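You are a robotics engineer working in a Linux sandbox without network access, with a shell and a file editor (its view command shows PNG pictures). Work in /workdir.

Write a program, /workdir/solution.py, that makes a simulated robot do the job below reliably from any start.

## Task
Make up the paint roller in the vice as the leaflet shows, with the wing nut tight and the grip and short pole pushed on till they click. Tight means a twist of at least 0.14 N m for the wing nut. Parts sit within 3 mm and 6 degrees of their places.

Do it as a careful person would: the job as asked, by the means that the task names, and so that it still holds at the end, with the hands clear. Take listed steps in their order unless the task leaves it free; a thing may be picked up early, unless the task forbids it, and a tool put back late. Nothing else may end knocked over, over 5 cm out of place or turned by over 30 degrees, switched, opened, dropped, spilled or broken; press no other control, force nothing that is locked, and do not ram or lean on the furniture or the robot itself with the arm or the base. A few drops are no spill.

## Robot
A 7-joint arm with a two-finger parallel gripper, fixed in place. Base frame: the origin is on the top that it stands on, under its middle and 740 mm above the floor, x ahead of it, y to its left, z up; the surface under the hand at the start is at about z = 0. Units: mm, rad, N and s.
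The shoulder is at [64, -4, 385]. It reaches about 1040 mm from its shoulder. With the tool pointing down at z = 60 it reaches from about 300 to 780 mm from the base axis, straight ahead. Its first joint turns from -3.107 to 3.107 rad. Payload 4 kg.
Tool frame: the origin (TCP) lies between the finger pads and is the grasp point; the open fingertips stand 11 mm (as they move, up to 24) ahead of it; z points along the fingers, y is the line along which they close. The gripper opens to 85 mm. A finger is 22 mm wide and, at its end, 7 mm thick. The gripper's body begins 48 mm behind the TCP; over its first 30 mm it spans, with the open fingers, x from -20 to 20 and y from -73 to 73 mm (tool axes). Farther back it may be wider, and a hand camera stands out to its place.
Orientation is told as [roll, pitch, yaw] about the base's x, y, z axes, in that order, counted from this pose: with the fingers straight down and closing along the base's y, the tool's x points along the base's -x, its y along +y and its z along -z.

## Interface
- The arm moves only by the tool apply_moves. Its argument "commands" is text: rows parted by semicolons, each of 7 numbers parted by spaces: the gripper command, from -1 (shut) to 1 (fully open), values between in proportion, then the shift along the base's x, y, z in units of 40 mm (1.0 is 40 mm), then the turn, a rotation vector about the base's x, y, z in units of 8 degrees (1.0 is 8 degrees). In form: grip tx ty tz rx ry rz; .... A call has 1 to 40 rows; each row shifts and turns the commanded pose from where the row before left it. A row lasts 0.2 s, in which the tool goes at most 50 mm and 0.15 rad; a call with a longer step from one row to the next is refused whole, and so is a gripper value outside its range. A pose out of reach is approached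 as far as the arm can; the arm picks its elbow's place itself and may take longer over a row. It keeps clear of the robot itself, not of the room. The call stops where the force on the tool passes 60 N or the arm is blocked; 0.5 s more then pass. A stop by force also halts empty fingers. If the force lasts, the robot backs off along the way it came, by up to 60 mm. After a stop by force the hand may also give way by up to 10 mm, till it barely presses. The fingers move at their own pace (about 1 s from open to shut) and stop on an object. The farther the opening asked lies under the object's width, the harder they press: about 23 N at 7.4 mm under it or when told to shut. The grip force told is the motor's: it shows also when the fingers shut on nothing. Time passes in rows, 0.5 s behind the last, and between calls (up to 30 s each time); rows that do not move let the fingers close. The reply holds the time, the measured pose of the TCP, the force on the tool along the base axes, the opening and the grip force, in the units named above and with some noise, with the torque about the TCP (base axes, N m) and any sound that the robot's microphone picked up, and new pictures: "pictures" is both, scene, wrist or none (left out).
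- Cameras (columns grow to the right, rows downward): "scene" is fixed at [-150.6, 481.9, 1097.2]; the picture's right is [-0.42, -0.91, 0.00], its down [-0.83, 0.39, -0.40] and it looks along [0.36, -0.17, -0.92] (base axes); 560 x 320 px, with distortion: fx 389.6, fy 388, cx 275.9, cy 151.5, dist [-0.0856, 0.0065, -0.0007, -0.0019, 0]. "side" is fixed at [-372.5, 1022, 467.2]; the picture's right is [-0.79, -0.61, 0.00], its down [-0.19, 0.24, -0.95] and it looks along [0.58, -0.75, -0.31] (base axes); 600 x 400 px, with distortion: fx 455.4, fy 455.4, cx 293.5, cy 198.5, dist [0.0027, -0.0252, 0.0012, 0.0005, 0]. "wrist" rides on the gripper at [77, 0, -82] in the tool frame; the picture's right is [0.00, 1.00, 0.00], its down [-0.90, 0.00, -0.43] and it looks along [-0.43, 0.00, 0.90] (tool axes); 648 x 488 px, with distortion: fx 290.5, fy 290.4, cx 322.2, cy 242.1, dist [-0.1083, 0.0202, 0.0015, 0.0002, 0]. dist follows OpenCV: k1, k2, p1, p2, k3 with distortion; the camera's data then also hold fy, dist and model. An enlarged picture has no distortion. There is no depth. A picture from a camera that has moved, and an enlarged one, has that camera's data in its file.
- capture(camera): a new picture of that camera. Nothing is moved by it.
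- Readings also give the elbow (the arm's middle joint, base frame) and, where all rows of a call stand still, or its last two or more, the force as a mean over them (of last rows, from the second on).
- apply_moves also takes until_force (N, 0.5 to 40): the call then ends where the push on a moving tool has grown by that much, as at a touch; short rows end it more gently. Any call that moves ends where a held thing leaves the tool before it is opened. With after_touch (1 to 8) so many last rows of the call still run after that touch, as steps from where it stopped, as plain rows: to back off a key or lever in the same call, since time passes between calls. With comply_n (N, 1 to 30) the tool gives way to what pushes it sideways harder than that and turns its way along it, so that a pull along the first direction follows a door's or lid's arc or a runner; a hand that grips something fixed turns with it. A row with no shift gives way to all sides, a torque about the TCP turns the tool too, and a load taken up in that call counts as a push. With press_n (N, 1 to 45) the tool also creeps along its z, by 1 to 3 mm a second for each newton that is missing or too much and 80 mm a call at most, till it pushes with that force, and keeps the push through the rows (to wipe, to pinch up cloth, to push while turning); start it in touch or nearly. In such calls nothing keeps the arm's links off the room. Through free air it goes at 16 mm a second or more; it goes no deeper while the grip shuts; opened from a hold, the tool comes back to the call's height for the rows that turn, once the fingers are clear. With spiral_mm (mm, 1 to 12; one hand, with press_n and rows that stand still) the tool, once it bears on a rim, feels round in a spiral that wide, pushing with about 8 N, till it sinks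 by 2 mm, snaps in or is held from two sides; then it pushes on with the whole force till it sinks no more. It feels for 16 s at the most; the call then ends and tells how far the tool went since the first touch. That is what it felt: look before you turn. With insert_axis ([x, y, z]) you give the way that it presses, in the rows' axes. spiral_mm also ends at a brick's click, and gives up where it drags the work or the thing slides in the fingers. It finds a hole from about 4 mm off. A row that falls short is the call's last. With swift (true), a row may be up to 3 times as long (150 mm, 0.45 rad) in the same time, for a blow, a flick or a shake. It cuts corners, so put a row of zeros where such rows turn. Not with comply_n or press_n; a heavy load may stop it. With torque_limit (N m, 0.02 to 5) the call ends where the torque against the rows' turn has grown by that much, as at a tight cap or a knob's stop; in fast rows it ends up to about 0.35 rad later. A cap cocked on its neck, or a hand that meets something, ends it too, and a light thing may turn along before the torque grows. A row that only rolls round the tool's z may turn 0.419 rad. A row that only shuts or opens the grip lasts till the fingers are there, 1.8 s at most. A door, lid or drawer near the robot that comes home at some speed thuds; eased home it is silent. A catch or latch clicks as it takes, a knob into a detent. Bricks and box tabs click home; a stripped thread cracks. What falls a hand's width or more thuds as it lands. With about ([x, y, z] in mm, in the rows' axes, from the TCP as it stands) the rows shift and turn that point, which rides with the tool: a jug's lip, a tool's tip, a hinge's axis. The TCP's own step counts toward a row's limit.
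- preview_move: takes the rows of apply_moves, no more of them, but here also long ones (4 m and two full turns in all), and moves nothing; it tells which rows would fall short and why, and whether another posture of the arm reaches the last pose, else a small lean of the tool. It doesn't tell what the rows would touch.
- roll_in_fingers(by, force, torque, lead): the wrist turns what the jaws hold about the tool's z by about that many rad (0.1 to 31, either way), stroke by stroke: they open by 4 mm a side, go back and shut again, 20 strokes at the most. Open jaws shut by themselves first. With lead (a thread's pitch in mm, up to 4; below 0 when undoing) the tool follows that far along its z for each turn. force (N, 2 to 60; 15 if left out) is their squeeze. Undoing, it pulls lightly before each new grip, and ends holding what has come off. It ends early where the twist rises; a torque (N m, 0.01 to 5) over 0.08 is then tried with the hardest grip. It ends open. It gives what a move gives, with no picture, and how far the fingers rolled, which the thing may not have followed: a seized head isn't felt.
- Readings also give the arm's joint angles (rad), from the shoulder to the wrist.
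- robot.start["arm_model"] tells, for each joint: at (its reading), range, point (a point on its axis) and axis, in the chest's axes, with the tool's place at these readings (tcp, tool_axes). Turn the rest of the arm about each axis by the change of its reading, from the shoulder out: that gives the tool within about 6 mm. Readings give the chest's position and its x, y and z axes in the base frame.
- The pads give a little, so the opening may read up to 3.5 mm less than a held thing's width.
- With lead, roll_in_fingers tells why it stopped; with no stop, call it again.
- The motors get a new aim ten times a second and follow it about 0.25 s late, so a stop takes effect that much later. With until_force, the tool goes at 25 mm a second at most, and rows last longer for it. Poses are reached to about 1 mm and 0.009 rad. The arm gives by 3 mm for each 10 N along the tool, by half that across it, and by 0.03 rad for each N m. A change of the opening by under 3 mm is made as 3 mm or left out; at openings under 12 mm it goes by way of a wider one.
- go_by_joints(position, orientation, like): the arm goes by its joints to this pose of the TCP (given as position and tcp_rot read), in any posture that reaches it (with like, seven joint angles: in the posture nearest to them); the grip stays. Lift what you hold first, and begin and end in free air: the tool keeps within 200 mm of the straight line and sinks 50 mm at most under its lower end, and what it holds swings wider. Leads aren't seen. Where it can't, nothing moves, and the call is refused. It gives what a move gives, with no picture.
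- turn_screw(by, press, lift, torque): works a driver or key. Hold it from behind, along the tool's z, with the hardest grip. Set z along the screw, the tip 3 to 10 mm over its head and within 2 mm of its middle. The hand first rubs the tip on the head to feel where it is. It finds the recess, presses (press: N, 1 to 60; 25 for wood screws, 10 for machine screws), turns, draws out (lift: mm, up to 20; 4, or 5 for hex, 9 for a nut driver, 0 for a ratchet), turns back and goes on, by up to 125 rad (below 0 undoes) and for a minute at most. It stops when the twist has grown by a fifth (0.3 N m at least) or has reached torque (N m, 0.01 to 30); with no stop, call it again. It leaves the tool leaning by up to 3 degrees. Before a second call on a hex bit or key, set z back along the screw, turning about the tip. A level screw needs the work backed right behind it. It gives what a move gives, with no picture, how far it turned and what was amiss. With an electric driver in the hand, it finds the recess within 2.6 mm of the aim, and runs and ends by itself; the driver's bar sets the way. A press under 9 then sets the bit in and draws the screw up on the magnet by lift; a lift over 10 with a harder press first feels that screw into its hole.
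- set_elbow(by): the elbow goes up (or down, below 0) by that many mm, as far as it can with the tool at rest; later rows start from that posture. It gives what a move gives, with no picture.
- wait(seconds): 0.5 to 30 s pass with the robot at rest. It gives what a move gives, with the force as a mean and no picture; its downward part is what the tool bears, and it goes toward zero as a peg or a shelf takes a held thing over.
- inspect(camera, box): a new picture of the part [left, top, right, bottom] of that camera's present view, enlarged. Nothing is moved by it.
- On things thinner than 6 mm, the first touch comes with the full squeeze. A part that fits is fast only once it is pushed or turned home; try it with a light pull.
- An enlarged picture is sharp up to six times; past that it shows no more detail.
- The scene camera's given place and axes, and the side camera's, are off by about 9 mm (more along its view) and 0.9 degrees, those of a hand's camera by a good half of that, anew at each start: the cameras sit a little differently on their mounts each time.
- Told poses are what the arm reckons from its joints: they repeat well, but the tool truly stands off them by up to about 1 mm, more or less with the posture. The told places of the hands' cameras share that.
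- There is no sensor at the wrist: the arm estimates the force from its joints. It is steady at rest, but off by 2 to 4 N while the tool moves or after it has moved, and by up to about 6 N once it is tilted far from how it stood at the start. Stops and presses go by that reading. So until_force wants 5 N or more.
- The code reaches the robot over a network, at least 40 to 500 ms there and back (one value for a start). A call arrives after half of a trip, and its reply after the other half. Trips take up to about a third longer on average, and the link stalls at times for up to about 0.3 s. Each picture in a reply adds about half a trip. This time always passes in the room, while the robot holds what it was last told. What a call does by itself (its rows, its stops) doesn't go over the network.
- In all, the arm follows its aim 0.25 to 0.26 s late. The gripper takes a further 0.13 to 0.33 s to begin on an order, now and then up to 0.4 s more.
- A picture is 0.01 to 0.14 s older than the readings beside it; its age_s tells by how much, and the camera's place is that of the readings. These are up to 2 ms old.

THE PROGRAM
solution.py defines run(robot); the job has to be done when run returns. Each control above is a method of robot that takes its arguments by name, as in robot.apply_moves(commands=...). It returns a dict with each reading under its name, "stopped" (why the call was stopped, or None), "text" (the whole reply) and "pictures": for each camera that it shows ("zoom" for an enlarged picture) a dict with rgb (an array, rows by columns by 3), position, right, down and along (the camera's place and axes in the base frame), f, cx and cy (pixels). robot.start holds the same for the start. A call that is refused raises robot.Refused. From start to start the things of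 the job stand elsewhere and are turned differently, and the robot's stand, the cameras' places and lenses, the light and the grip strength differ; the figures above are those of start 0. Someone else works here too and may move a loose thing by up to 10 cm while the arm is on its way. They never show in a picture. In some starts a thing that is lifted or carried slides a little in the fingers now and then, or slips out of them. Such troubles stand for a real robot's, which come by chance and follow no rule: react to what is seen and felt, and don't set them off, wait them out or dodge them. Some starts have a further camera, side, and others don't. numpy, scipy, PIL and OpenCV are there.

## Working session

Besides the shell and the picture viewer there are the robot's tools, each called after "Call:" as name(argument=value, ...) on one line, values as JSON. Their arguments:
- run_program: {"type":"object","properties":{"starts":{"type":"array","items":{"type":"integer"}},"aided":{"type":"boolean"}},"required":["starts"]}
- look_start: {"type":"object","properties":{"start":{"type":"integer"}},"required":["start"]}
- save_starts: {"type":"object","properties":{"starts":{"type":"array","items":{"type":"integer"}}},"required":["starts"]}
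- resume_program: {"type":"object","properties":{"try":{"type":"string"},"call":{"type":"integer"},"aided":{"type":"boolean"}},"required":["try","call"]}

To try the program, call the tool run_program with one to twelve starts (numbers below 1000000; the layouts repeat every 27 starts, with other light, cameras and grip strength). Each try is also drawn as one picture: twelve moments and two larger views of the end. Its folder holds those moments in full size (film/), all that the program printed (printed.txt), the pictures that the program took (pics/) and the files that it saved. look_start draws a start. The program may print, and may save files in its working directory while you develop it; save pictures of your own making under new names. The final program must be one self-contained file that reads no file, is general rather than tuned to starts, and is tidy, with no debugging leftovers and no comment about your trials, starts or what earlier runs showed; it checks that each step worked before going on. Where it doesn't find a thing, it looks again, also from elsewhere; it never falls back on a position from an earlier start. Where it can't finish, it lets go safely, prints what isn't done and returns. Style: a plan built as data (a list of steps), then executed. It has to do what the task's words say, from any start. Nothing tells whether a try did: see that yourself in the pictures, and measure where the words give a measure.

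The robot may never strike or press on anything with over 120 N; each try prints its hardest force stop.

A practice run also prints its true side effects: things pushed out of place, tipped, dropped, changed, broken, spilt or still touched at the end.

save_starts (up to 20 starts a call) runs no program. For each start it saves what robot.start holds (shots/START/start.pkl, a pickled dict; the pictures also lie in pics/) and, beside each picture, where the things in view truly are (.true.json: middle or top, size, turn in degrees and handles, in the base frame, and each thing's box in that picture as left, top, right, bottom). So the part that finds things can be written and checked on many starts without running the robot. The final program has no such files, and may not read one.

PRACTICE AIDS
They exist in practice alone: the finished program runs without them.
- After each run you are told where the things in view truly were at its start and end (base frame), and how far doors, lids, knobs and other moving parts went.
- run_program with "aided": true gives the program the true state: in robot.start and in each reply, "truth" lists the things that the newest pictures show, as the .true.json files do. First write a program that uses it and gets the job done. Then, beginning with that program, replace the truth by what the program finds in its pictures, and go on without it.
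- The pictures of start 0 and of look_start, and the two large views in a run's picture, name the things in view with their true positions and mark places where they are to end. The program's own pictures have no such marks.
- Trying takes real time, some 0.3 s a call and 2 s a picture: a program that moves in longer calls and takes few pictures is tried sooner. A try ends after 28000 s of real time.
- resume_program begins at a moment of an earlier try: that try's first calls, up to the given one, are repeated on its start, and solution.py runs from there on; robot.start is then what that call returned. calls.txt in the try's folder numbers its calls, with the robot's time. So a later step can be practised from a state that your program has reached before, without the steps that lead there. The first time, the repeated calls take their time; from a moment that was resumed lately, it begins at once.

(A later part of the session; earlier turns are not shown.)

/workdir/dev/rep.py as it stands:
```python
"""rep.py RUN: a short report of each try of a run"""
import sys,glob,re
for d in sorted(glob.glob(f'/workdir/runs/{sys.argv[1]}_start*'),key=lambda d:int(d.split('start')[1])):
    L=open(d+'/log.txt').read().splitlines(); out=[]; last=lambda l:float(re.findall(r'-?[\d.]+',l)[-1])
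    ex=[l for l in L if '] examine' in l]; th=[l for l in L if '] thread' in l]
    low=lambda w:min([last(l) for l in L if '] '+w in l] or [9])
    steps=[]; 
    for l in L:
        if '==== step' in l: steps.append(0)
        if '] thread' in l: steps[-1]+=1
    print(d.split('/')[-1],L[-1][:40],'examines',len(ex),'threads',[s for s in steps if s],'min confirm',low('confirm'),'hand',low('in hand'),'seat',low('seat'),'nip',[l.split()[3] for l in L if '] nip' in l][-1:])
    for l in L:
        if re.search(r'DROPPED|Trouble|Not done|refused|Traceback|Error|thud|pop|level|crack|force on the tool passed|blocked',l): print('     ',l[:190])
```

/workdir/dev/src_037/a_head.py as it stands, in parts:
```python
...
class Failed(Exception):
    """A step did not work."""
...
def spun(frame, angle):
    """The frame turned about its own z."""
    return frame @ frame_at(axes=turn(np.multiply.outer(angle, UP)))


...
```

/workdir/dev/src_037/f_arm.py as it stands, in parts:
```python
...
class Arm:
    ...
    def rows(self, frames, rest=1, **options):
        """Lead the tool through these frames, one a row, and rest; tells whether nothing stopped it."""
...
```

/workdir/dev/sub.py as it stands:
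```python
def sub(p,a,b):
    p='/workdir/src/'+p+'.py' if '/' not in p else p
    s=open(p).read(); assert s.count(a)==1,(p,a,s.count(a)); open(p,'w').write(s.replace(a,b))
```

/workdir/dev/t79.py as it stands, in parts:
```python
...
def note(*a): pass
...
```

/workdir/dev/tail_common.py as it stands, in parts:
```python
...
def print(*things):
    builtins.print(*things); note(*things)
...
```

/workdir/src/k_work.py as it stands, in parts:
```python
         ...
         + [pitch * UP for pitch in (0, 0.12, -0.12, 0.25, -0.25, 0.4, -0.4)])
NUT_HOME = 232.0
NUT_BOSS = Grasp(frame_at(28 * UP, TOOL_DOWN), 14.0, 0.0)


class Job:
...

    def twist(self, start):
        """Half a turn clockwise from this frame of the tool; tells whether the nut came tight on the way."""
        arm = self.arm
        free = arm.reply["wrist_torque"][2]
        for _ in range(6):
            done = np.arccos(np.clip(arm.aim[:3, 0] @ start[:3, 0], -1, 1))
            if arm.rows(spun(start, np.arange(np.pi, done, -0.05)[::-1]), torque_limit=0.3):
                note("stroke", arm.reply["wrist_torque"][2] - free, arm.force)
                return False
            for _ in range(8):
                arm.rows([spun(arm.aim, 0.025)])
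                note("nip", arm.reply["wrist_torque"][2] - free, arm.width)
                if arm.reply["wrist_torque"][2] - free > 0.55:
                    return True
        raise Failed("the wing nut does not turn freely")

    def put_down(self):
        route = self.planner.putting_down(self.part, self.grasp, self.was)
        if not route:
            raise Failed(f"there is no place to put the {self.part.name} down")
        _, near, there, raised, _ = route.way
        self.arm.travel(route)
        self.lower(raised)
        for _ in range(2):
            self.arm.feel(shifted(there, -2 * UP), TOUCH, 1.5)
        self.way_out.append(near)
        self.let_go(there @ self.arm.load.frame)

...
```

Call:
run_program(starts=[109,137,139,141,143,145,146,147,148,162,163,165], aided=true)

```text
start 109: the program ran to its end; ended at 1398 s after 616 calls; force stops 0; side effects: none; picture: runs/038_start109/film.png
truly, at the start (base frame, mm): 
truly, at the end (base frame, mm): spacer bush middle [431.0, 7.0, 60.0], turned 173.0 degrees; fleece sleeve middle [431.0, 8.0, 148.0], turned -22.0 degrees; roller hub middle [431.0, 7.0, 217.0], turned -175.0 degrees; wing nut middle [431.0, 7.0, 243.0], turned 14.0 degrees; roller grip middle [552.0, -114.0, 148.0], turned -136.0 degrees; short click pole middle [699.0, -260.0, 148.0], turned -136.0 degrees
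The roller is made up.

start 137: the program ran to its end; ended at 1523 s after 569 calls; force stops 0; side effects: none; picture: runs/038_start137/film.png
truly, at the start (base frame, mm): spacer bush middle [68.0, 421.0, 5.0], turned 136.0 degrees; roller hub middle [191.0, 515.0, 14.0], turned 88.0 degrees; fleece sleeve middle [413.0, 606.0, 75.0], turned 39.0 degrees; roller hub middle [214.0, 709.0, 14.0], turned 71.0 degrees; wing nut middle [273.0, 630.0, 7.0], turned 129.0 degrees; roller grip middle [201.0, 308.0, 30.0], turned -177.0 degrees; short click pole middle [406.0, 155.0, 30.0], turned -180.0 degrees
truly, at the end (base frame, mm): spacer bush middle [310.0, 500.0, 60.0], turned -123.0 degrees; roller hub middle [310.0, 500.0, 79.0], turned 40.0 degrees; fleece sleeve middle [310.0, 499.0, 148.0], turned -41.0 degrees; roller hub middle [310.0, 500.0, 217.0], turned 151.0 degrees; wing nut middle [310.0, 500.0, 243.0], turned -165.0 degrees; roller grip middle [310.0, 329.0, 148.0], turned 179.0 degrees; short click pole middle [310.0, 122.0, 148.0], turned 179.0 degrees; leaflet middle [558.0, 337.0, 133.0], turned -87.0 degrees
truly, parts that move: right window turns from 0 (shut) to 40 (open) degrees: 0 at the start, 0 to 0 on the way, 0 at the end
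The roller is made up.

start 139: the program ran to its end; ended at 1303 s after 545 calls; force stops 0; side effects: none; picture: runs/038_start139/film.png
truly, at the start (base frame, mm): spacer bush middle [417.0, 269.0, 5.0], turned -98.0 degrees; roller hub middle [181.0, -19.0, 14.0], turned -46.0 degrees; fleece sleeve middle [362.0, 166.0, 75.0], turned -68.0 degrees; roller hub middle [189.0, 148.0, 14.0], turned 98.0 degrees; wing nut middle [511.0, 63.0, 7.0], turned -93.0 degrees; roller grip middle [419.0, -136.0, 30.0], turned -132.0 degrees; short click pole middle [672.0, -98.0, 30.0], turned -135.0 degrees; leaflet middle [680.0, 109.0, 133.0], turned -46.0 degrees
truly, at the end (base frame, mm): spacer bush middle [360.0, 78.0, 60.0], turned 133.0 degrees; roller hub middle [361.0, 78.0, 79.0], turned -29.0 degrees; fleece sleeve middle [361.0, 79.0, 148.0], turned 168.0 degrees; roller hub middle [361.0, 78.0, 217.0], turned 14.0 degrees; wing nut middle [361.0, 78.0, 243.0], turned -165.0 degrees; roller grip middle [481.0, -43.0, 148.0], turned -137.0 degrees; short click pole middle [628.0, -189.0, 148.0], turned -136.0 degrees
The roller is made up.

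start 141: the program ran to its end; ended at 1217 s after 512 calls; force stops 0; side effects: none; picture: runs/038_start141/film.png
truly, at the start (base frame, mm): spacer bush middle [34.0, 506.0, 5.0], turned 17.0 degrees; roller hub middle [132.0, 688.0, 14.0], turned -65.0 degrees; fleece sleeve middle [356.0, 687.0, 75.0], turned -123.0 degrees; roller hub middle [146.0, 606.0, 14.0], turned 118.0 degrees; wing nut middle [124.0, 536.0, 7.0], turned 21.0 degrees; roller grip middle [101.0, 308.0, 30.0], turned -177.0 degrees; short click pole middle [306.0, 155.0, 30.0], turned -180.0 degrees; leaflet middle [440.0, 327.0, 133.0], turned -90.0 degrees
truly, at the end (base frame, mm): spacer bush middle [209.0, 500.0, 60.0], turned 67.0 degrees; roller hub middle [210.0, 501.0, 79.0], turned -170.0 degrees; fleece sleeve middle [210.0, 500.0, 148.0], turned 112.0 degrees; roller hub middle [210.0, 501.0, 217.0], turned 153.0 degrees; wing nut middle [210.0, 500.0, 243.0], turned -165.0 degrees; roller grip middle [210.0, 329.0, 148.0], turned 178.0 degrees; short click pole middle [210.0, 122.0, 148.0], turned 180.0 degrees; leaflet middle [440.0, 327.0, 133.0], turned -90.0 degrees
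truly, parts that move: right window turns from 0 (shut) to 40 (open) degrees: 0 at the start, 0 to 0 on the way, 0 at the end
The roller is made up.

start 143: the program ran to its end; ended at 1495 s after 539 calls; force stops 0; side effects: none; picture: runs/038_start143/film.png
truly, at the start (base frame, mm): spacer bush middle [464.0, 668.0, 5.0], turned 72.0 degrees; roller hub middle [235.0, 570.0, 14.0], turned -63.0 degrees; fleece sleeve middle [408.0, 401.0, 75.0], turned -168.0 degrees; roller hub middle [312.0, 646.0, 14.0], turned 116.0 degrees; wing nut middle [65.0, 478.0, 7.0], turned -162.0 degrees; roller grip middle [201.0, 308.0, 30.0], turned -177.0 degrees; short click pole middle [406.0, 155.0, 30.0], turned -180.0 degrees; leaflet middle [559.0, 330.0, 133.0], turned -90.0 degrees
truly, at the end (base frame, mm): spacer bush middle [310.0, 500.0, 60.0], turned -22.0 degrees; roller hub middle [309.0, 501.0, 79.0], turned -150.0 degrees; fleece sleeve middle [309.0, 501.0, 148.0], turned 97.0 degrees; roller hub middle [309.0, 500.0, 217.0], turned 1.0 degrees; wing nut middle [310.0, 500.0, 243.0], turned -164.0 degrees; roller grip middle [310.0, 329.0, 148.0], turned 179.0 degrees; short click pole middle [310.0, 122.0, 148.0], turned 179.0 degrees
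The roller is made up.

start 145: the program ran to its end; ended at 1615 s after 690 calls; force stops 0; side effects: none; picture: runs/038_start145/film.png
truly, at the start (base frame, mm): spacer bush middle [479.0, 160.0, 5.0], turned 23.0 degrees; roller hub middle [753.0, 78.0, 14.0], turned 0.0 degrees; fleece sleeve middle [395.0, 289.0, 75.0], turned -70.0 degrees; roller hub middle [636.0, 196.0, 14.0], turned 26.0 degrees; wing nut middle [440.0, 32.0, 7.0], turned 171.0 degrees; roller grip middle [359.0, 75.0, 30.0], turned 138.0 degrees; short click pole middle [397.0, -178.0, 30.0], turned 135.0 degrees
truly, at the end (base frame, mm): spacer bush middle [573.0, 134.0, 60.0], turned 16.0 degrees; roller hub middle [573.0, 134.0, 79.0], turned -43.0 degrees; fleece sleeve middle [573.0, 134.0, 148.0], turned -165.0 degrees; roller hub middle [573.0, 134.0, 217.0], turned 101.0 degrees; wing nut middle [573.0, 134.0, 243.0], turned 135.0 degrees; roller grip middle [452.0, 13.0, 148.0], turned 134.0 degrees; short click pole middle [306.0, -133.0, 148.0], turned 134.0 degrees
Trouble, trying to put the lower hub on the axle: the fingers did not shut on the lower hub.
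Trouble, trying to put the wing nut on the axle: the wing nut cannot be mounted as it is held.
Trouble, trying to put the wing nut on the axle: the wing nut lies a little differently now.
The roller is made up.

start 146: the program ran to its end; ended at 1664 s after 638 calls; force stops 0; side effects: none; picture: runs/038_start146/film.png
truly, at the start (base frame, mm): 
truly, at the end (base frame, mm): spacer bush middle [310.0, 451.0, 60.0], turned -172.0 degrees; roller hub middle [310.0, 450.0, 79.0], turned 66.0 degrees; fleece sleeve middle [311.0, 450.0, 148.0], turned -53.0 degrees; roller hub middle [310.0, 450.0, 217.0], turned -153.0 degrees; wing nut middle [310.0, 450.0, 243.0], turned -150.0 degrees; roller grip middle [310.0, 279.0, 148.0], turned 179.0 degrees; short click pole middle [310.0, 72.0, 148.0], turned 179.0 degrees; leaflet middle [546.0, 322.0, 133.0], turned -87.0 degrees
truly, parts that move: right window turns from 0 (shut) to 40 (open) degrees: 0 at the start, 0 to 0 on the way, 0 at the end
Trouble, trying to push the grip on till it clicks: a move ended early: the held thing left the tool; the commanded pose is now the measured one.
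The roller is made up.

start 147: the program ran to its end; ended at 1463 s after 579 calls; force stops 0; side effects: none; picture: runs/038_start147/film.png
truly, at the start (base frame, mm): 
truly, at the end (base frame, mm): spacer bush middle [261.0, 400.0, 60.0], turned 113.0 degrees; roller hub middle [260.0, 400.0, 79.0], turned -152.0 degrees; fleece sleeve middle [261.0, 401.0, 148.0], turned -2.0 degrees; roller hub middle [261.0, 400.0, 217.0], turned -76.0 degrees; wing nut middle [260.0, 400.0, 243.0], turned -165.0 degrees; roller grip middle [260.0, 229.0, 148.0], turned 0.0 degrees; short click pole middle [260.0, 22.0, 148.0], turned 180.0 degrees
The roller is made up.

start 148: the program ran to its end; ended at 1530 s after 634 calls; force stops 0; side effects: none; picture: runs/038_start148/film.png
truly, at the start (base frame, mm): spacer bush middle [228.0, 439.0, 5.0], turned -32.0 degrees; roller hub middle [212.0, 366.0, 14.0], turned -63.0 degrees; fleece sleeve middle [432.0, 640.0, 75.0], turned 63.0 degrees; roller hub middle [272.0, 592.0, 14.0], turned 130.0 degrees; wing nut middle [339.0, 524.0, 7.0], turned -80.0 degrees; roller grip middle [201.0, 208.0, 30.0], turned -177.0 degrees; short click pole middle [406.0, 55.0, 30.0], turned 180.0 degrees; leaflet middle [554.0, 289.0, 133.0], turned -89.0 degrees
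truly, at the end (base frame, mm): spacer bush middle [311.0, 400.0, 60.0], turned 38.0 degrees; roller hub middle [310.0, 400.0, 79.0], turned 27.0 degrees; fleece sleeve middle [310.0, 401.0, 148.0], turned -17.0 degrees; roller hub middle [310.0, 400.0, 217.0], turned -150.0 degrees; wing nut middle [310.0, 400.0, 243.0], turned -165.0 degrees; roller grip middle [310.0, 229.0, 148.0], turned 179.0 degrees; short click pole middle [310.0, 22.0, 148.0], turned 179.0 degrees
truly, parts that move: right window turns from 0 (shut) to 40 (open) degrees: 0 at the start, 0 to 0 on the way, 0 at the end
Trouble, trying to tighten the wing nut: the wing nut does not turn freely.
The roller is made up.

start 162: the program ran to its end; ended at 1369 s after 513 calls; force stops 0; side effects: none; picture: runs/038_start162/film.png
truly, at the start (base frame, mm): spacer bush middle [140.0, 374.0, 5.0], turned 126.0 degrees; roller hub middle [117.0, 487.0, 14.0], turned 20.0 degrees; fleece sleeve middle [263.0, 502.0, 75.0], turned 23.0 degrees; roller hub middle [146.0, 638.0, 14.0], turned 127.0 degrees; wing nut middle [358.0, 379.0, 7.0], turned -168.0 degrees; roller grip middle [151.0, 258.0, 30.0], turned -177.0 degrees; short click pole middle [356.0, 105.0, 30.0], turned 180.0 degrees; leaflet middle [503.0, 301.0, 133.0], turned -90.0 degrees
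truly, at the end (base frame, mm): spacer bush middle [260.0, 450.0, 60.0], turned -52.0 degrees; roller hub middle [260.0, 450.0, 79.0], turned -106.0 degrees; fleece sleeve middle [261.0, 449.0, 148.0], turned -82.0 degrees; roller hub middle [260.0, 449.0, 217.0], turned -139.0 degrees; wing nut middle [260.0, 450.0, 243.0], turned -165.0 degrees; roller grip middle [260.0, 279.0, 148.0], turned 179.0 degrees; short click pole middle [260.0, 72.0, 148.0], turned 180.0 degrees
truly, parts that move: right window turns from 0 (shut) to 40 (open) degrees: 0 at the start, 0 to 0 on the way, 0 at the end
The roller is made up.

start 163: the program ran to its end; ended at 1537 s after 634 calls; force stops 0; side effects: none; picture: runs/038_start163/film.png
truly, at the start (base frame, mm): 
truly, at the end (base frame, mm): spacer bush middle [431.0, 6.0, 60.0], turned -171.0 degrees; roller hub middle [431.0, 7.0, 79.0], turned 94.0 degrees; fleece sleeve middle [432.0, 6.0, 148.0], turned 8.0 degrees; roller hub middle [431.0, 7.0, 217.0], turned -141.0 degrees; wing nut middle [431.0, 7.0, 243.0], turned 45.0 degrees; roller grip middle [552.0, -114.0, 148.0], turned -138.0 degrees; short click pole middle [699.0, -260.0, 148.0], turned -136.0 degrees
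Trouble, trying to put the lower hub on the axle: the lower hub is no longer where it was seen.
The roller is made up.

start 165: the program ran to its end; ended at 1321 s after 515 calls; force stops 0; side effects: none; picture: runs/038_start165/film.png
truly, at the start (base frame, mm): spacer bush middle [172.0, 530.0, 5.0], turned -102.0 degrees; roller hub middle [170.0, 655.0, 14.0], turned 159.0 degrees; fleece sleeve middle [376.0, 538.0, 75.0], turned 19.0 degrees; roller hub middle [388.0, 710.0, 14.0], turned 94.0 degrees; wing nut middle [379.0, 381.0, 7.0], turned -11.0 degrees; roller grip middle [201.0, 308.0, 30.0], turned -177.0 degrees; short click pole middle [406.0, 155.0, 30.0], turned 180.0 degrees; leaflet middle [549.0, 339.0, 133.0], turned -91.0 degrees
truly, at the end (base frame, mm): spacer bush middle [311.0, 500.0, 60.0], turned 122.0 degrees; roller hub middle [310.0, 500.0, 79.0], turned 54.0 degrees; fleece sleeve middle [310.0, 501.0, 148.0], turned -31.0 degrees; roller hub middle [310.0, 500.0, 217.0], turned -164.0 degrees; wing nut middle [310.0, 500.0, 243.0], turned -150.0 degrees; roller grip middle [310.0, 329.0, 148.0], turned 179.0 degrees; short click pole middle [310.0, 122.0, 148.0], turned 179.0 degrees; leaflet middle [549.0, 339.0, 133.0], turned -91.0 degrees
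truly, parts that move: right window turns from 0 (shut) to 40 (open) degrees: 0 at the start, 0 to 0 on the way, 0 at the end
The roller is made up.
```

```bash
cd /workdir; python3 dev/rep.py 038 | cut -c1-190; awk '/==== step 8/{f=1} /==== step 9/{f=0} f' runs/038_start148/log.txt | cut -c1-170 | tail -60
```

```text
038_start109 [1237s c614] end t 1397.6 examines 7 threads [1, 1, 1, 1, 1, 1, 1] min confirm 0.44 hand 0.45 seat 0.67 nip ['0.68']
      [929s c313] hop refused [0.99 0.86 0.25 1.67 0.84 1.49 0.31] [1.05 1.22 0.3  1.83 0.9  1.59 0.26] [479.4  90.1 312.3] [426.09  27.23 279.86]
      [930s c314] hop refused [1.02 1.04 0.27 1.75 0.88 1.55 0.28] [1.05 1.22 0.3  1.83 0.9  1.59 0.26] [450.7  56.5 287.8] [426.09  27.23 279.86]
038_start137 [1246s c569] end t 1522.3 examines 7 threads [1, 1, 1, 1, 1, 1, 1] min confirm 0.68 hand 0.62 seat 0.71 nip ['0.76']
038_start139 [1200s c545] end t 1303.4 examines 7 threads [1, 1, 1, 1, 2, 1, 1] min confirm 0.63 hand 0.56 seat 0.69 nip ['0.75']
038_start141 [1127s c512] end t 1217.4 examines 7 threads [1, 1, 1, 1, 1, 1, 1] min confirm 0.71 hand 0.62 seat 0.72 nip ['0.65']
038_start143 [1286s c538] end t 1494.4 examines 7 threads [1, 2, 1, 1, 1, 1, 1] min confirm 0.59 hand 0.66 seat 0.7 nip ['0.83']
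      [731s c136] hop refused [ 0.87  0.74  0.09  1.58 -1.15  0.46 -1.6 ] [ 1.05  0.77 -0.18  1.47 -1.65 -0.49 -1.9 ] [447.3 569.9 241.1] [468.9  639.92 307.72]
038_start145 [1388s c690] end t 1615.1 examines 13 threads [1, 1, 1, 1, 1, 1, 1] min confirm 0.63 hand 0.65 seat 0.72 nip ['0.61']
      [742s c181] Trouble, trying to put the lower hub on the axle: the fingers did not shut on the lower hub.
      [1034s c387] Trouble, trying to put the wing nut on the axle: the wing nut cannot be mounted as it is held.
      [1054s c414] Trouble, trying to put the wing nut on the axle: the wing nut lies a little differently now.
038_start146 [1403s c638] end t 1663.7 examines 9 threads [1, 1, 1, 1, 1, 1, 1] min confirm 0.56 hand 0.58 seat 0.07 nip ['0.81']
      [1240s c505]     go_by_joints the held thing left the tool; the commanded pose is now the measured o thud [232.3, 257.8, 144.2] [-0.1, 3.2, -2.1]
      [1240s c505] Trouble, trying to push the grip on till it clicks: a move ended early: the held thing left the tool; the commanded pose is now the measured one.
038_start147 [1276s c578] end t 1462.5 examines 7 threads [2, 1, 1, 1, 1, 1, 1] min confirm 0.49 hand 0.56 seat 0.66 nip ['0.84']
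      [940s c314] hop refused [ 0.38  1.11 -0.08  1.77 -0.84  1.72 -2.75] [-0.    1.28 -0.18  2.2  -1.32  1.67 -2.84] [190.3 318.3 276.2] [280.2  326.03 319.85]
038_start148 [1303s c634] end t 1530.2 examines 7 threads [1, 1, 1, 1, 1, 1, 1] min confirm 0.69 hand 0.66 seat 0.75 nip ['0.72']
      [1193s c519] Trouble, trying to tighten the wing nut: the wing nut does not turn freely.
038_start162 [1252s c512] end t 1369.3 examines 7 threads [1, 1, 1, 1, 1, 1, 1] min confirm 0.67 hand 0.53 seat 0.63 nip ['0.75']
      [957s c290] hop refused [ 0.45  0.53 -0.24  2.08  0.53 -0.55  0.64] [ 0.16  0.81 -0.38  2.29  1.41 -1.47 -0.03] [502.2 452.5 341.4] [265.14 430.14 429.84]
038_start163 [1352s c632] end t 1536.6 examines 13 threads [1, 1, 1, 1, 1, 1, 1] min confirm 0.0 hand 0.52 seat 0.68 nip ['0.59']
      [760s c182] Trouble, trying to put the lower hub on the axle: the lower hub is no longer where it was seen.
      [1059s c391] hop refused [ 0.95  0.84 -0.02  2.11  0.78  1.28  0.14] [ 1.15  1.27 -0.09  2.21  1.12  1.68 -0.35] [332.7  31.9 227.4] [375.52  62.94 269.54]
      [1060s c392] hop refused [ 1.05  1.06 -0.05  2.16  0.95  1.48 -0.1 ] [ 1.15  1.27 -0.09  2.21  1.12  1.68 -0.35] [350.5  24.8 254.4] [375.52  62.94 269.54]
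038_start165 [1171s c515] end t 1320.6 examines 7 threads [1, 1, 1, 1, 1, 1, 1] min confirm 0.65 hand 0.63 seat 0.61 nip ['0.8']
[1158s c469] nip 0.33 13.2
[1159s c470] nip 0.31 13.2
[1160s c471] nip 0.24 13.2
[1161s c472] nip 0.32 13.2
[1161s c473] nip 0.26 13.2
[1162s c474] nip 0.27 13.2
[1168s c475]     apply_moves stopped in row 40: the held thing left the tool; the commanded pose is None [315.9, 417.2, 262.6] [0.0, 1.5, -0.8]
[1168s c476] nip 0.23 0.0
[1169s c477] nip 0.04 0.0
[1170s c478] nip 0.09 0.0
[1170s c479] nip 0.06 0.0
[1170s c480] nip 0.11 0.0
[1171s c481] nip 0.1 0.0
[1172s c482] nip 0.08 0.0
[1172s c483] nip 0.04 0.0
[1173s c484]     apply_moves stopped in row 2: the torque grew by the amount asked; the commanded p None [314.6, 417.7, 262.7] [-0.4, 1.9, -1.3]
[1173s c485] nip -0.03 0.0
[1174s c486] nip 0.12 0.0
[1174s c487] nip 0.14 0.0
[1175s c488] nip 0.02 0.0
[1175s c489] nip 0.03 0.0
[1176s c490] nip -0.06 0.0
[1176s c491] nip -0.05 0.0
[1177s c492] nip -0.03 0.0
[1177s c493]     apply_moves stopped in row 3: the torque grew by the amount asked; the commanded p None [313.6, 417.0, 263.9] [0.4, 3.9, -1.3]
[1178s c494] nip 0.09 0.0
[1179s c495] nip -0.01 0.0
[1179s c496] nip -0.06 0.0
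[1180s c497] nip 0.09 0.0
[1181s c498] nip 0.17 0.0
[1181s c499] nip 0.07 0.0
[1182s c500] nip 0.07 0.0
[1182s c501] nip 0.05 0.0
[1183s c502]     apply_moves stopped in row 3: the torque grew by the amount asked; the commanded p None [315.8, 416.8, 263.8] [0.3, 2.7, -3.0]
[1183s c503] nip 0.14 0.0
[1184s c504] nip 0.1 0.0
[1184s c505] nip 0.18 0.0
[1185s c506] nip 0.13 0.0
[1185s c507] nip 0.03 0.0
[1186s c508] nip 0.01 0.0
[1187s c509] nip 0.13 0.0
[1187s c510] nip 0.14 0.0
[1188s c511]     apply_moves stopped in row 2: the torque grew by the amount asked; the commanded p None [317.7, 416.7, 263.8] [0.6, 2.5, -1.1]
[1189s c512] nip 0.06 0.0
[1189s c513] nip 0.0 0.0
[1190s c514] nip 0.12 0.0
[1190s c515] nip 0.19 0.0
[1191s c516] nip 0.13 0.0
[1192s c517] nip 0.08 0.0
[1192s c518] nip 0.0 0.0
[1193s c519] nip 0.19 0.0
[1193s c519] 
[1193s c519] Trouble, trying to tighten the wing nut: the wing nut does not turn freely.
[1208s c529] seat wing nut [-0.7  -0.   -6.42] [-0. -0.  1.] 0.77
          show 24 [308.57 400.5  239.63] [([310.0, 400.0, 243.0], -165.0, 0)]
[1218s c541]     apply_moves stopped in row 11: the torque grew by the amount asked; the commanded  None [309.3, 400.2, 258.9] [0.0, -2.5, 1.2]
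[1218s c542] nip 0.52 13.6
[1219s c543] nip 0.72 14.0
[1227s c550] seat wing nut [-0.64 -0.21 -6.47] [-0. -0.  1.] 0.76
          show 25 [308.63 400.29 239.58] [([310.0, 400.0, 243.0], -165.0, 0)]
```

```bash
cd /workdir; awk '/==== step 4/{f=1} /==== step 5/{f=0} f' runs/038_start145/log.txt | cut -c1-190 | head -30; cat runs/038_start148/printed.txt
```

```text
[722s c159] ==== step 4 put the lower hub on the axle t 445.9
[729s c159] take lower hub [[-0.64 -0.   -0.77] [15.96 -0.   31.15]] [ 0.    0.   56.38] 2.43
[736s c168] confirm lower hub [753.36  77.55  14.01] [0.05 0.24 0.01] 0.0 0.85
          show 12 [753.36  77.55  14.01] [([753.0, 78.0, 14.0], 0.0, 0)]
[740s c177] shut 0.0 [ 0.75  0.44 -0.07] [ 1.4  -0.61  1.86]
[742s c181] 
[742s c181] Trouble, trying to put the lower hub on the axle: the fingers did not shut on the lower hub.
[790s c212] examine sleeve [395.15 287.73  75.  ] [0. 0. 1.] 0.77 [0.44]
          show 13 [395.15 287.73  75.  ] [([395.0, 289.0, 75.0], -70.0, 0)]
[818s c222] examine pole [ 396.71 -178.73   30.  ] [-0.71 -0.71  0.  ] 0.74 [0.65, 0.11, 0.1, 0.08, 0.05, 0.05]
          show 14 [ 396.71 -178.73   30.  ] [([397.0, -178.0, 30.0], 135.0, 90)]
[837s c231] examine grip [359.4   73.95  30.  ] [-0.71 -0.71  0.  ] 0.66 [0.54, 0.24, 0.2, 0.17, 0.15, 0.15]
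          show 15 [359.4   73.95  30.  ] [([359.0, 75.0, 30.0], 138.0, 90)]
[853s c240] examine lower hub [636.33 194.55  14.  ] [ 0. -0. -1.] 0.9 [0.38, 0.12, 0.11, 0.1, 0.1, 0.1]
          show 16 [636.33 194.55  14.  ] [([636.0, 196.0, 14.0], 26.0, 180)]
[865s c247] examine upper hub [766.73 167.    14.  ] [0. 0. 1.] 0.86 [0.54, 0.11, 0.09, 0.05, 0.04, 0.04]
          show 17 [766.73 167.    14.  ] [([766.0, 168.0, 14.0], 3.0, 0)]
[900s c255] examine wing nut [439.68  27.93   7.  ] [0.17 0.99 0.  ] 0.56 [0.47, 0.46, 0.16, 0.15, 0.14, 0.13]
          show 18 [439.68  27.93   7.  ] [([440.0, 32.0, 7.0], 171.0, 90)]
[919s c255] take lower hub [[-0.64 -0.   -0.77] [15.96 -0.   31.15]] [ 0.    0.   56.38] 2.39
[926s c262] confirm lower hub [766.34 167.65  14.07] [-0.39  0.64  0.07] 0.0 0.86
          show 19 [766.34 167.65  14.07] [([766.0, 168.0, 14.0], 3.0, 0)]
[930s c271] shut 37.1 [0.34 0.01 0.23] [-0.88 -1.38  1.74]
[931s c273] bring 1.06 [573.51 133.    65.  ]
[934s c277] in hand lower hub [-0.11  0.14 -0.61] [ 0.19  0.3  -0.15] [-0.53  0.14  0.  ] 0.48 0.78
          show 20 [573.26 133.41 285.33] [([573.0, 134.0, 285.0], -43.0, 0)]
[936s c280]    press 191.0 [ 2.9 -1.   1.8] [  0.47  -0.28 191.  ]
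[947s c284]    press 0.32 [1.15 0.11 7.05] [ 0.68 -0.81  0.32]
[947s c284] thread [0. 0. 0.] 0.32
[952s c293] seat lower hub [-0.38  0.34 -0.56] [-0.  0.  1.] 0.84
Trouble, trying to tighten the wing nut: the wing nut does not turn freely.
The roller is made up.
```

```bash
cd /workdir; awk '/==== step 7/{f=1} /==== step 9/{f=0} f' runs/038_start148/log.txt | cut -c1-170 | head -72 | grep -v "press"; for s in 137 141 165 146; do echo $s; awk '/==== step 8/{f=1} /==== step 9/{f=0} f' runs/038_start$s/log.txt | grep "stroke\|nip\|apply" | awk '{printf "%s:%s ", $3, $4}'; echo; done
```

```text
[901s c280] ==== step 7 put the wing nut on the axle t 757.5
[903s c280] take wing nut [[-0.98 -0.   -0.17] [13.    0.   22.79]] [ 0.    0.   49.04] 1.92
[908s c287] confirm wing nut [341.12 525.49   6.84] [ 0.57  0.15 -0.16] 0.0 0.69
          show 21 [341.12 525.49   6.84] [([339.0, 524.0, 7.0], -80.0, 90)]
[913s c296] shut 36.0 [-0.04  0.01  0.42] [-0.09  0.01  1.1 ]
[915s c298] bring 2.18 [309.29 400.52 238.  ]
[936s c304] in hand wing nut [ 0.13 -0.09 -0.24] [-0.47  1.11  0.46] [ 0.  0. -0.] 0.15 0.77
          show 22 [310.04 400.96 278.17] [([310.0, 400.0, 281.0], -165.0, 1)]
[939s c308] thread [0. 0. 0.] 0.0
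[951s c316] seat wing nut [ 0.01 -0.27 -0.42] [ 0. -0.  1.] 0.8
          show 23 [309.33 400.24 245.63] [([310.0, 400.0, 249.0], -165.0, 0)]
[951s c316] ==== step 8 tighten the wing nut t 824.6
[965s c327] stroke -0.08 [-0.9 -0.1  1.1]
[968s c334]     apply_moves stopped in row 4: the torque grew by the amount asked; the commanded p None [309.9, 400.0, 264.8] [-1.1, -1.2, 0.6]
[969s c335] nip 0.24 14.0
[969s c336] nip 0.34 14.0
[969s c337] nip 0.32 14.0
[970s c338] nip 0.19 14.0
[970s c339] nip 0.24 14.0
[971s c340] nip 0.14 14.0
[971s c341] nip 0.14 14.0
[972s c342] nip 0.05 14.0
[974s c343]     apply_moves stopped in row 13: the torque grew by the amount asked; the commanded  None [309.7, 400.0, 264.6] [-0.3, -1.0, 0.0]
[974s c344] nip 0.14 14.0
[975s c345] nip 0.22 14.0
[975s c346] nip 0.26 14.0
[976s c347] nip 0.24 14.0
[977s c348] nip 0.21 14.0
[977s c349] nip 0.1 14.0
[978s c350] nip 0.22 14.0
[978s c351] nip 0.14 14.0
[983s c352]     apply_moves stopped in row 31: the torque grew by the amount asked; the commanded  None [309.3, 400.1, 264.2] [-1.0, -0.7, 0.8]
[984s c353] nip 0.25 14.0
[984s c354] nip 0.08 14.0
[985s c355] nip 0.22 14.0
[985s c356] nip 0.14 14.0
[985s c357] nip 0.31 14.0
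[986s c358] nip 0.3 14.0
[987s c359] nip 0.15 14.0
[987s c360] nip 0.19 14.0
[988s c361] stroke 0.26 [ 0.  -0.7  0.3]
[1001s c369] stroke -0.01 [-0.1 -1.2 -0.6]
[1014s c377] stroke 0.04 [-0.5 -0.4  0.3]
[1029s c385] stroke -0.18 [ 0.5 -1.2  1.9]
[1044s c393]     apply_moves stopped in row 17: the torque grew by the amount asked; the commanded  None [309.6, 400.2, 262.4] [-0.6, -0.2, -0.5]
[1044s c394] nip 0.05 13.2
[1045s c395] nip -0.05 13.2
[1046s c396] nip 0.04 13.2
[1047s c397] nip 0.06 13.2
[1048s c398] nip 0.03 13.2
[1048s c399] nip 0.03 13.2
[1049s c400] nip 0.16 13.2
[1050s c401] nip 0.03 13.2
[1051s c402] stroke 0.0 [ 2.4  0.  -1.3]
[1065s c410] stroke -0.01 [ 0.4 -0.2  0.9]
[1079s c418] stroke 0.04 [ 0.  -0.6  0.7]
[1087s c425]     apply_moves stopped in row 18: the torque grew by the amount asked; the commanded  None [309.4, 400.0, 262.0] [-0.5, -0.6, 0.5]
[1088s c426] nip 0.26 13.2
[1089s c427] nip 0.19 13.2
[1089s c428] nip 0.01 13.2
[1090s c429] nip 0.33 13.2
[1090s c430] nip 0.22 13.2
[1091s c431] nip 0.24 13.2
[1092s c432] nip 0.26 13.2
[1092s c433] nip 0.08 13.2
[1101s c435] stroke 0.13 [-1.1 -1.1  0.8]
[1116s c443] stroke -0.05 [-1.4 -0.7 -0.4]
[1132s c451] stroke -0.13 [ 0.9 -0.5  0.4]
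[1149s c459] stroke -0.02 [-0.3 -0.1  0.2]
[1156s c466]     apply_moves stopped in row 4: the torque grew by the amount asked; the commanded p None [309.3, 400.2, 259.5] [0.5, -0.7, 0.0]
137
stroke:-0.02 stroke:-0.21 stroke:-0.09 apply_moves:stopped nip:0.35 nip:0.4 nip:0.33 nip:0.34 nip:0.27 nip:0.22 nip:0.22 nip:0.32 stroke:0.16 apply_moves:stopped nip:0.31 nip:0.23 nip:0.19 nip:0.19 nip:0.14 nip:0.16 nip:0.1 nip:0.11 stroke:-0.03 stroke:-0.09 stroke:-0.08 apply_moves:stopped nip:0.28 nip:0.27 nip:0.25 nip:0.28 nip:0.26 nip:0.23 nip:0.18 nip:0.15 stroke:0.0 stroke:0.04 apply_moves:stopped nip:0.23 nip:0.16 nip:0.15 nip:0.18 nip:0.2 nip:0.18 nip:0.16 nip:0.2 stroke:-0.07 stroke:-0.15 apply_moves:stopped nip:0.1 nip:0.04 nip:0.08 nip:0.01 nip:0.09 nip:0.08 nip:0.09 nip:0.15 stroke:0.01 apply_moves:stopped nip:0.36 nip:0.33 nip:0.32 nip:0.32 nip:0.37 nip:0.35 nip:0.37 nip:0.38 apply_moves:stopped nip:0.76 
141
stroke:-0.11 stroke:-0.05 stroke:-0.02 stroke:-0.16 stroke:-0.05 stroke:-0.01 stroke:0.0 stroke:0.02 stroke:0.1 stroke:-0.09 stroke:0.04 stroke:-0.02 apply_moves:stopped nip:0.37 nip:0.65 
165
stroke:-0.12 stroke:0.07 stroke:-0.07 stroke:-0.05 stroke:-0.01 stroke:0.05 stroke:-0.02 stroke:-0.09 stroke:-0.06 stroke:-0.07 stroke:0.07 stroke:0.14 apply_moves:stopped nip:0.28 nip:0.32 nip:0.28 nip:0.28 nip:0.24 nip:0.24 nip:0.29 nip:0.52 apply_moves:stopped nip:0.8 
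146
apply_moves:stopped nip:-0.06 nip:-0.13 nip:-0.08 nip:-0.15 nip:-0.07 nip:-0.07 nip:-0.05 nip:-0.06 stroke:-0.11 stroke:0.09 stroke:0.05 stroke:0.07 apply_moves:stopped nip:0.11 nip:0.15 nip:0.05 nip:0.05 nip:0.18 nip:0.01 nip:0.11 nip:0.12 stroke:0.05 apply_moves:stopped nip:-0.16 nip:-0.17 nip:-0.17 nip:-0.23 nip:-0.19 nip:-0.32 nip:-0.29 nip:-0.1 stroke:-0.15 apply_moves:stopped nip:0.07 nip:0.13 nip:0.09 nip:0.16 nip:0.13 nip:0.08 nip:0.24 nip:0.19 stroke:-0.12 apply_moves:stopped nip:-0.01 nip:0.06 nip:-0.2 nip:0.03 nip:0.03 nip:-0.06 nip:0.04 nip:0.06 stroke:-0.05 stroke:-0.08 stroke:-0.07 apply_moves:stopped nip:0.07 nip:0.0 nip:-0.1 nip:-0.22 nip:0.0 nip:-0.15 nip:-0.2 nip:-0.12 stroke:-0.17 stroke:0.25 apply_moves:stopped nip:0.19 nip:0.23 nip:0.37 nip:0.24 nip:0.1 nip:0.19 nip:0.31 nip:0.42 apply_moves:stopped nip:0.81 
```

```bash
cd /workdir; grep -n "c46[0-9]\]\|c47[0-6]\]" runs/038_start148/log.txt | cut -c1-220; sed -n '459,478p' runs/038_start148/calls.txt | cut -c1-330; ls runs/038_start148/film
```

```text
149:[1156s c466]     apply_moves stopped in row 4: the torque grew by the amount asked; the commanded p None [309.3, 400.2, 259.5] [0.5, -0.7, 0.0]
150:[1157s c467] nip 0.22 13.2
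151:[1158s c468] nip 0.22 13.2
152:[1158s c469] nip 0.33 13.2
153:[1159s c470] nip 0.31 13.2
154:[1160s c471] nip 0.24 13.2
155:[1161s c472] nip 0.32 13.2
156:[1161s c473] nip 0.26 13.2
157:[1162s c474] nip 0.27 13.2
158:[1168s c475]     apply_moves stopped in row 40: the held thing left the tool; the commanded pose is None [315.9, 417.2, 262.6] [0.0, 1.5, -0.8]
159:[1168s c476] nip 0.23 0.0
459 1209.8 s apply_moves
460 1210.9 s apply_moves
461 1213.2 s apply_moves
462 1214.3 s apply_moves
463 1218.4 s apply_moves
464 1220.1 s apply_moves
465 1221.3 s apply_moves
466 1223.5 s apply_moves
467 1224.7 s apply_moves
468 1225.8 s apply_moves
469 1226.9 s apply_moves
470 1228.0 s apply_moves
471 1229.2 s apply_moves
472 1230.3 s apply_moves
473 1231.4 s apply_moves
474 1232.5 s apply_moves
475 1242.5 s apply_moves
476 1243.7 s apply_moves
477 1244.8 s apply_moves
478 1245.9 s apply_moves
00_0s.png
01_42s.png
02_82s.png
03_178s.png
04_260s.png
05_364s.png
06_511s.png
07_716s.png
08_987s.png
09_1158s.png
10_1354s.png
11_1530s.png
```

```bash
cd /workdir; cat > dev/t85.py <<'E'
import glob,re,numpy as np
free=[]
for d in sorted(glob.glob('runs/03[4578]_start*')):
    L=[l for l in open(d+'/log.txt').read().splitlines() if re.search(r'\] (nip|stroke)|torque grew',l)]
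    if not L: continue
    k=max([i for i,l in enumerate(L) if 'stroke' in l] or [0])
    free+=[float(l.split()[3]) for l in L[:k] if '] nip' in l]
    print(d[5:],sum('stroke' in l for l in L),' '.join('R'+l.split('row ')[1].split(':')[0] if 'grew' in l else l.split()[3]+'/'+l.split()[4] for l in L[k+1:][-12:]))
free=np.array(free); print(len(free),free.mean(),free.std(),np.sort(free)[-12:])
E
python3 dev/t85.py
```

```text
034_start81 12 R11 0.44/13.1 0.74/13.6
034_start82 12 R7 0.18/12.9 0.01/12.9 0.0/12.9 0.04/12.9 0.16/12.9 0.38/13.3 0.56/13.7
034_start83 12 R12 0.27/12.7 0.18/13.3 0.18/13.3 0.23/13.3 0.29/13.3 0.22/13.3 0.34/13.7 0.61/14.0
034_start85 12 R10 0.38/13.2 0.67/13.5
034_start86 12 R12 0.36/13.3 0.67/13.7
034_start87 12 R8 0.31/13.2 0.36/13.2 0.25/13.2 0.35/13.2 0.4/13.2 0.55/13.2 0.77/13.7
034_start88 12 R10 0.46/13.3 0.7/13.6
034_start89 12 R11 0.52/13.2 0.74/13.5
034_start90 12 R11 0.44/13.2 0.62/13.6
034_start92 12 R11 0.53/13.6 0.74/13.9
035_start110 12 R11 0.39/13.7 0.53/13.7 0.69/14.1
035_start112 12 R4 0.25/13.1 0.26/13.1 0.25/13.1 0.26/13.1 0.33/13.1 0.35/13.1 0.28/13.1 0.26/13.1 R6 0.59/13.7
035_start114 12 R7 0.17/13.2 0.22/13.2 0.24/13.2 0.25/13.2 0.26/13.2 0.14/13.2 0.25/13.2 0.5/13.7 R6 0.97/18.0
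035_start115 12 R12 0.47/13.7 0.73/13.7
035_start116 12 R11 0.46/13.7 0.53/14.0 0.55/14.8 0.79/15.1
035_start118 12 R11 0.48/13.3 0.69/13.6
035_start93 12 R11 0.53/13.7 0.79/14.0
035_start94 12 R11 0.44/13.2 0.66/13.6
037_start109 12 R11 0.28/13.7 0.6/13.7
037_start117 12 R5 0.31/13.1 0.31/12.8 0.35/12.8 0.3/12.8 0.32/13.1 0.31/13.1 0.32/13.1 0.31/13.1 R3 0.79/13.7
037_start118 12 R11 0.45/13.3 0.64/13.6
037_start119 12 R9 0.08/13.1 0.17/12.8 0.38/13.1 0.64/13.6
037_start120 12 R11 0.43/13.5 0.76/14.0
037_start121 12 R10 0.38/12.9 0.53/13.2 0.69/13.2
037_start135 12 R10 0.42/13.3 0.63/13.7
037_start136 12 R11 0.35/13.2 0.72/13.6
037_start138 12 R6 0.27/13.2 0.24/13.2 0.27/13.2 0.24/13.2 0.28/13.2 0.26/13.2 0.39/13.2 0.56/13.6
037_start140 12 R5 0.15/13.1 0.12/13.1 0.12/13.1 0.25/13.1 0.18/13.1 0.14/13.1 0.17/13.1 0.21/13.1 R4 0.71/13.7
037_start142 12 R10 0.53/13.3 0.75/13.3
037_start144 12 R11 0.4/13.2 0.7/13.6
038_start109 12 R9 0.32/13.2 0.68/13.7
038_start137 12 R4 0.36/13.3 0.33/13.3 0.32/13.3 0.32/12.7 0.37/12.7 0.35/12.7 0.37/12.7 0.38/12.7 R5 0.76/13.7
038_start139 12 R10 0.37/13.2 0.75/13.5
038_start141 12 R11 0.37/13.1 0.65/13.1
038_start143 12 0.3/13.3 0.35/13.3 0.47/13.3 0.29/13.3 0.36/13.3 0.4/13.3 0.3/13.3 R3 0.24/12.9 0.29/13.3 0.54/13.6 0.83/13.6
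038_start145 12 R9 0.41/13.1 0.61/13.6
038_start146 12 R5 0.19/13.3 0.23/13.3 0.37/13.3 0.24/13.3 0.1/13.3 0.19/13.3 0.31/13.3 0.42/13.3 R4 0.81/14.0
038_start147 12 R3 0.27/13.2 0.34/13.2 0.28/13.2 0.28/13.2 0.28/13.2 0.27/13.2 0.31/13.2 0.29/13.2 R6 0.84/13.2
038_start148 12 R2 0.06/0.0 0.0/0.0 0.12/0.0 0.19/0.0 0.13/0.0 0.08/0.0 0.0/0.0 0.19/0.0 R11 0.52/13.6 0.72/14.0
038_start162 12 R11 0.55/13.6 0.75/14.0
038_start163 12 R8 0.21/13.1 0.24/13.1 0.25/13.1 0.28/13.1 0.3/13.1 0.38/13.1 0.59/13.6
038_start165 12 R7 0.28/13.2 0.32/13.2 0.28/13.2 0.28/13.2 0.24/13.2 0.24/13.2 0.29/13.2 0.52/13.6 R2 0.8/13.6
640 0.123046875 0.13254927499890137 [0.37 0.37 0.38 0.4  0.4  0.4  0.42 0.43 0.44 0.48 0.5  0.5 ]
```

```bash
cd /workdir; python3 - <<'E'
exec(open('dev/sub.py').read())
s=open('src/k_work.py').read()
a=s.index('    def twist(self, start):'); b=s.index('    def put_down(self):')
new='''    def twist(self, start):
        """Half a turn clockwise from this frame of the tool; tells whether the nut came tight on the way.

        Where the twist grows, the steps get very small. The wings of a tight nut press the fingers apart."""
        arm = self.arm
        free, width, wary = arm.reply["wrist_torque"][2], arm.width, 0
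        for _ in range(150):
            done = np.arccos(np.clip(arm.aim[:3, 0] @ start[:3, 0], -1, 1))
            if done > np.pi - 0.02:
                note("stroke", arm.reply["wrist_torque"][2] - free, arm.force)
                return False
            if wary:
                arm.rows([spun(start, min(done + 0.025, np.pi))])
                wary -= 1
            elif not arm.rows(spun(start, np.minimum(done + np.linspace(0.05, 0.25, 5), np.pi)), torque_limit=0.3):
                wary = 8
            note("nip", arm.reply["wrist_torque"][2] - free, arm.width, done)
            if arm.width < width - 4:
                break
            if arm.reply["wrist_torque"][2] - free > NIPPED or arm.width > width + 1.5:
                return True
        raise Failed("the wing nut does not turn with the fingers")

'''
open('src/k_work.py','w').write(s[:a]+new+s[b:])
sub('k_work','''NUT_HOME = 232.0
''','''NUT_HOME = 232.0
NIPPED = 0.65       # N m as read: well over the 0.14 asked plus what the reading may be off by
''')
E
python3 dev/build.py
```

```text
(no output)
```

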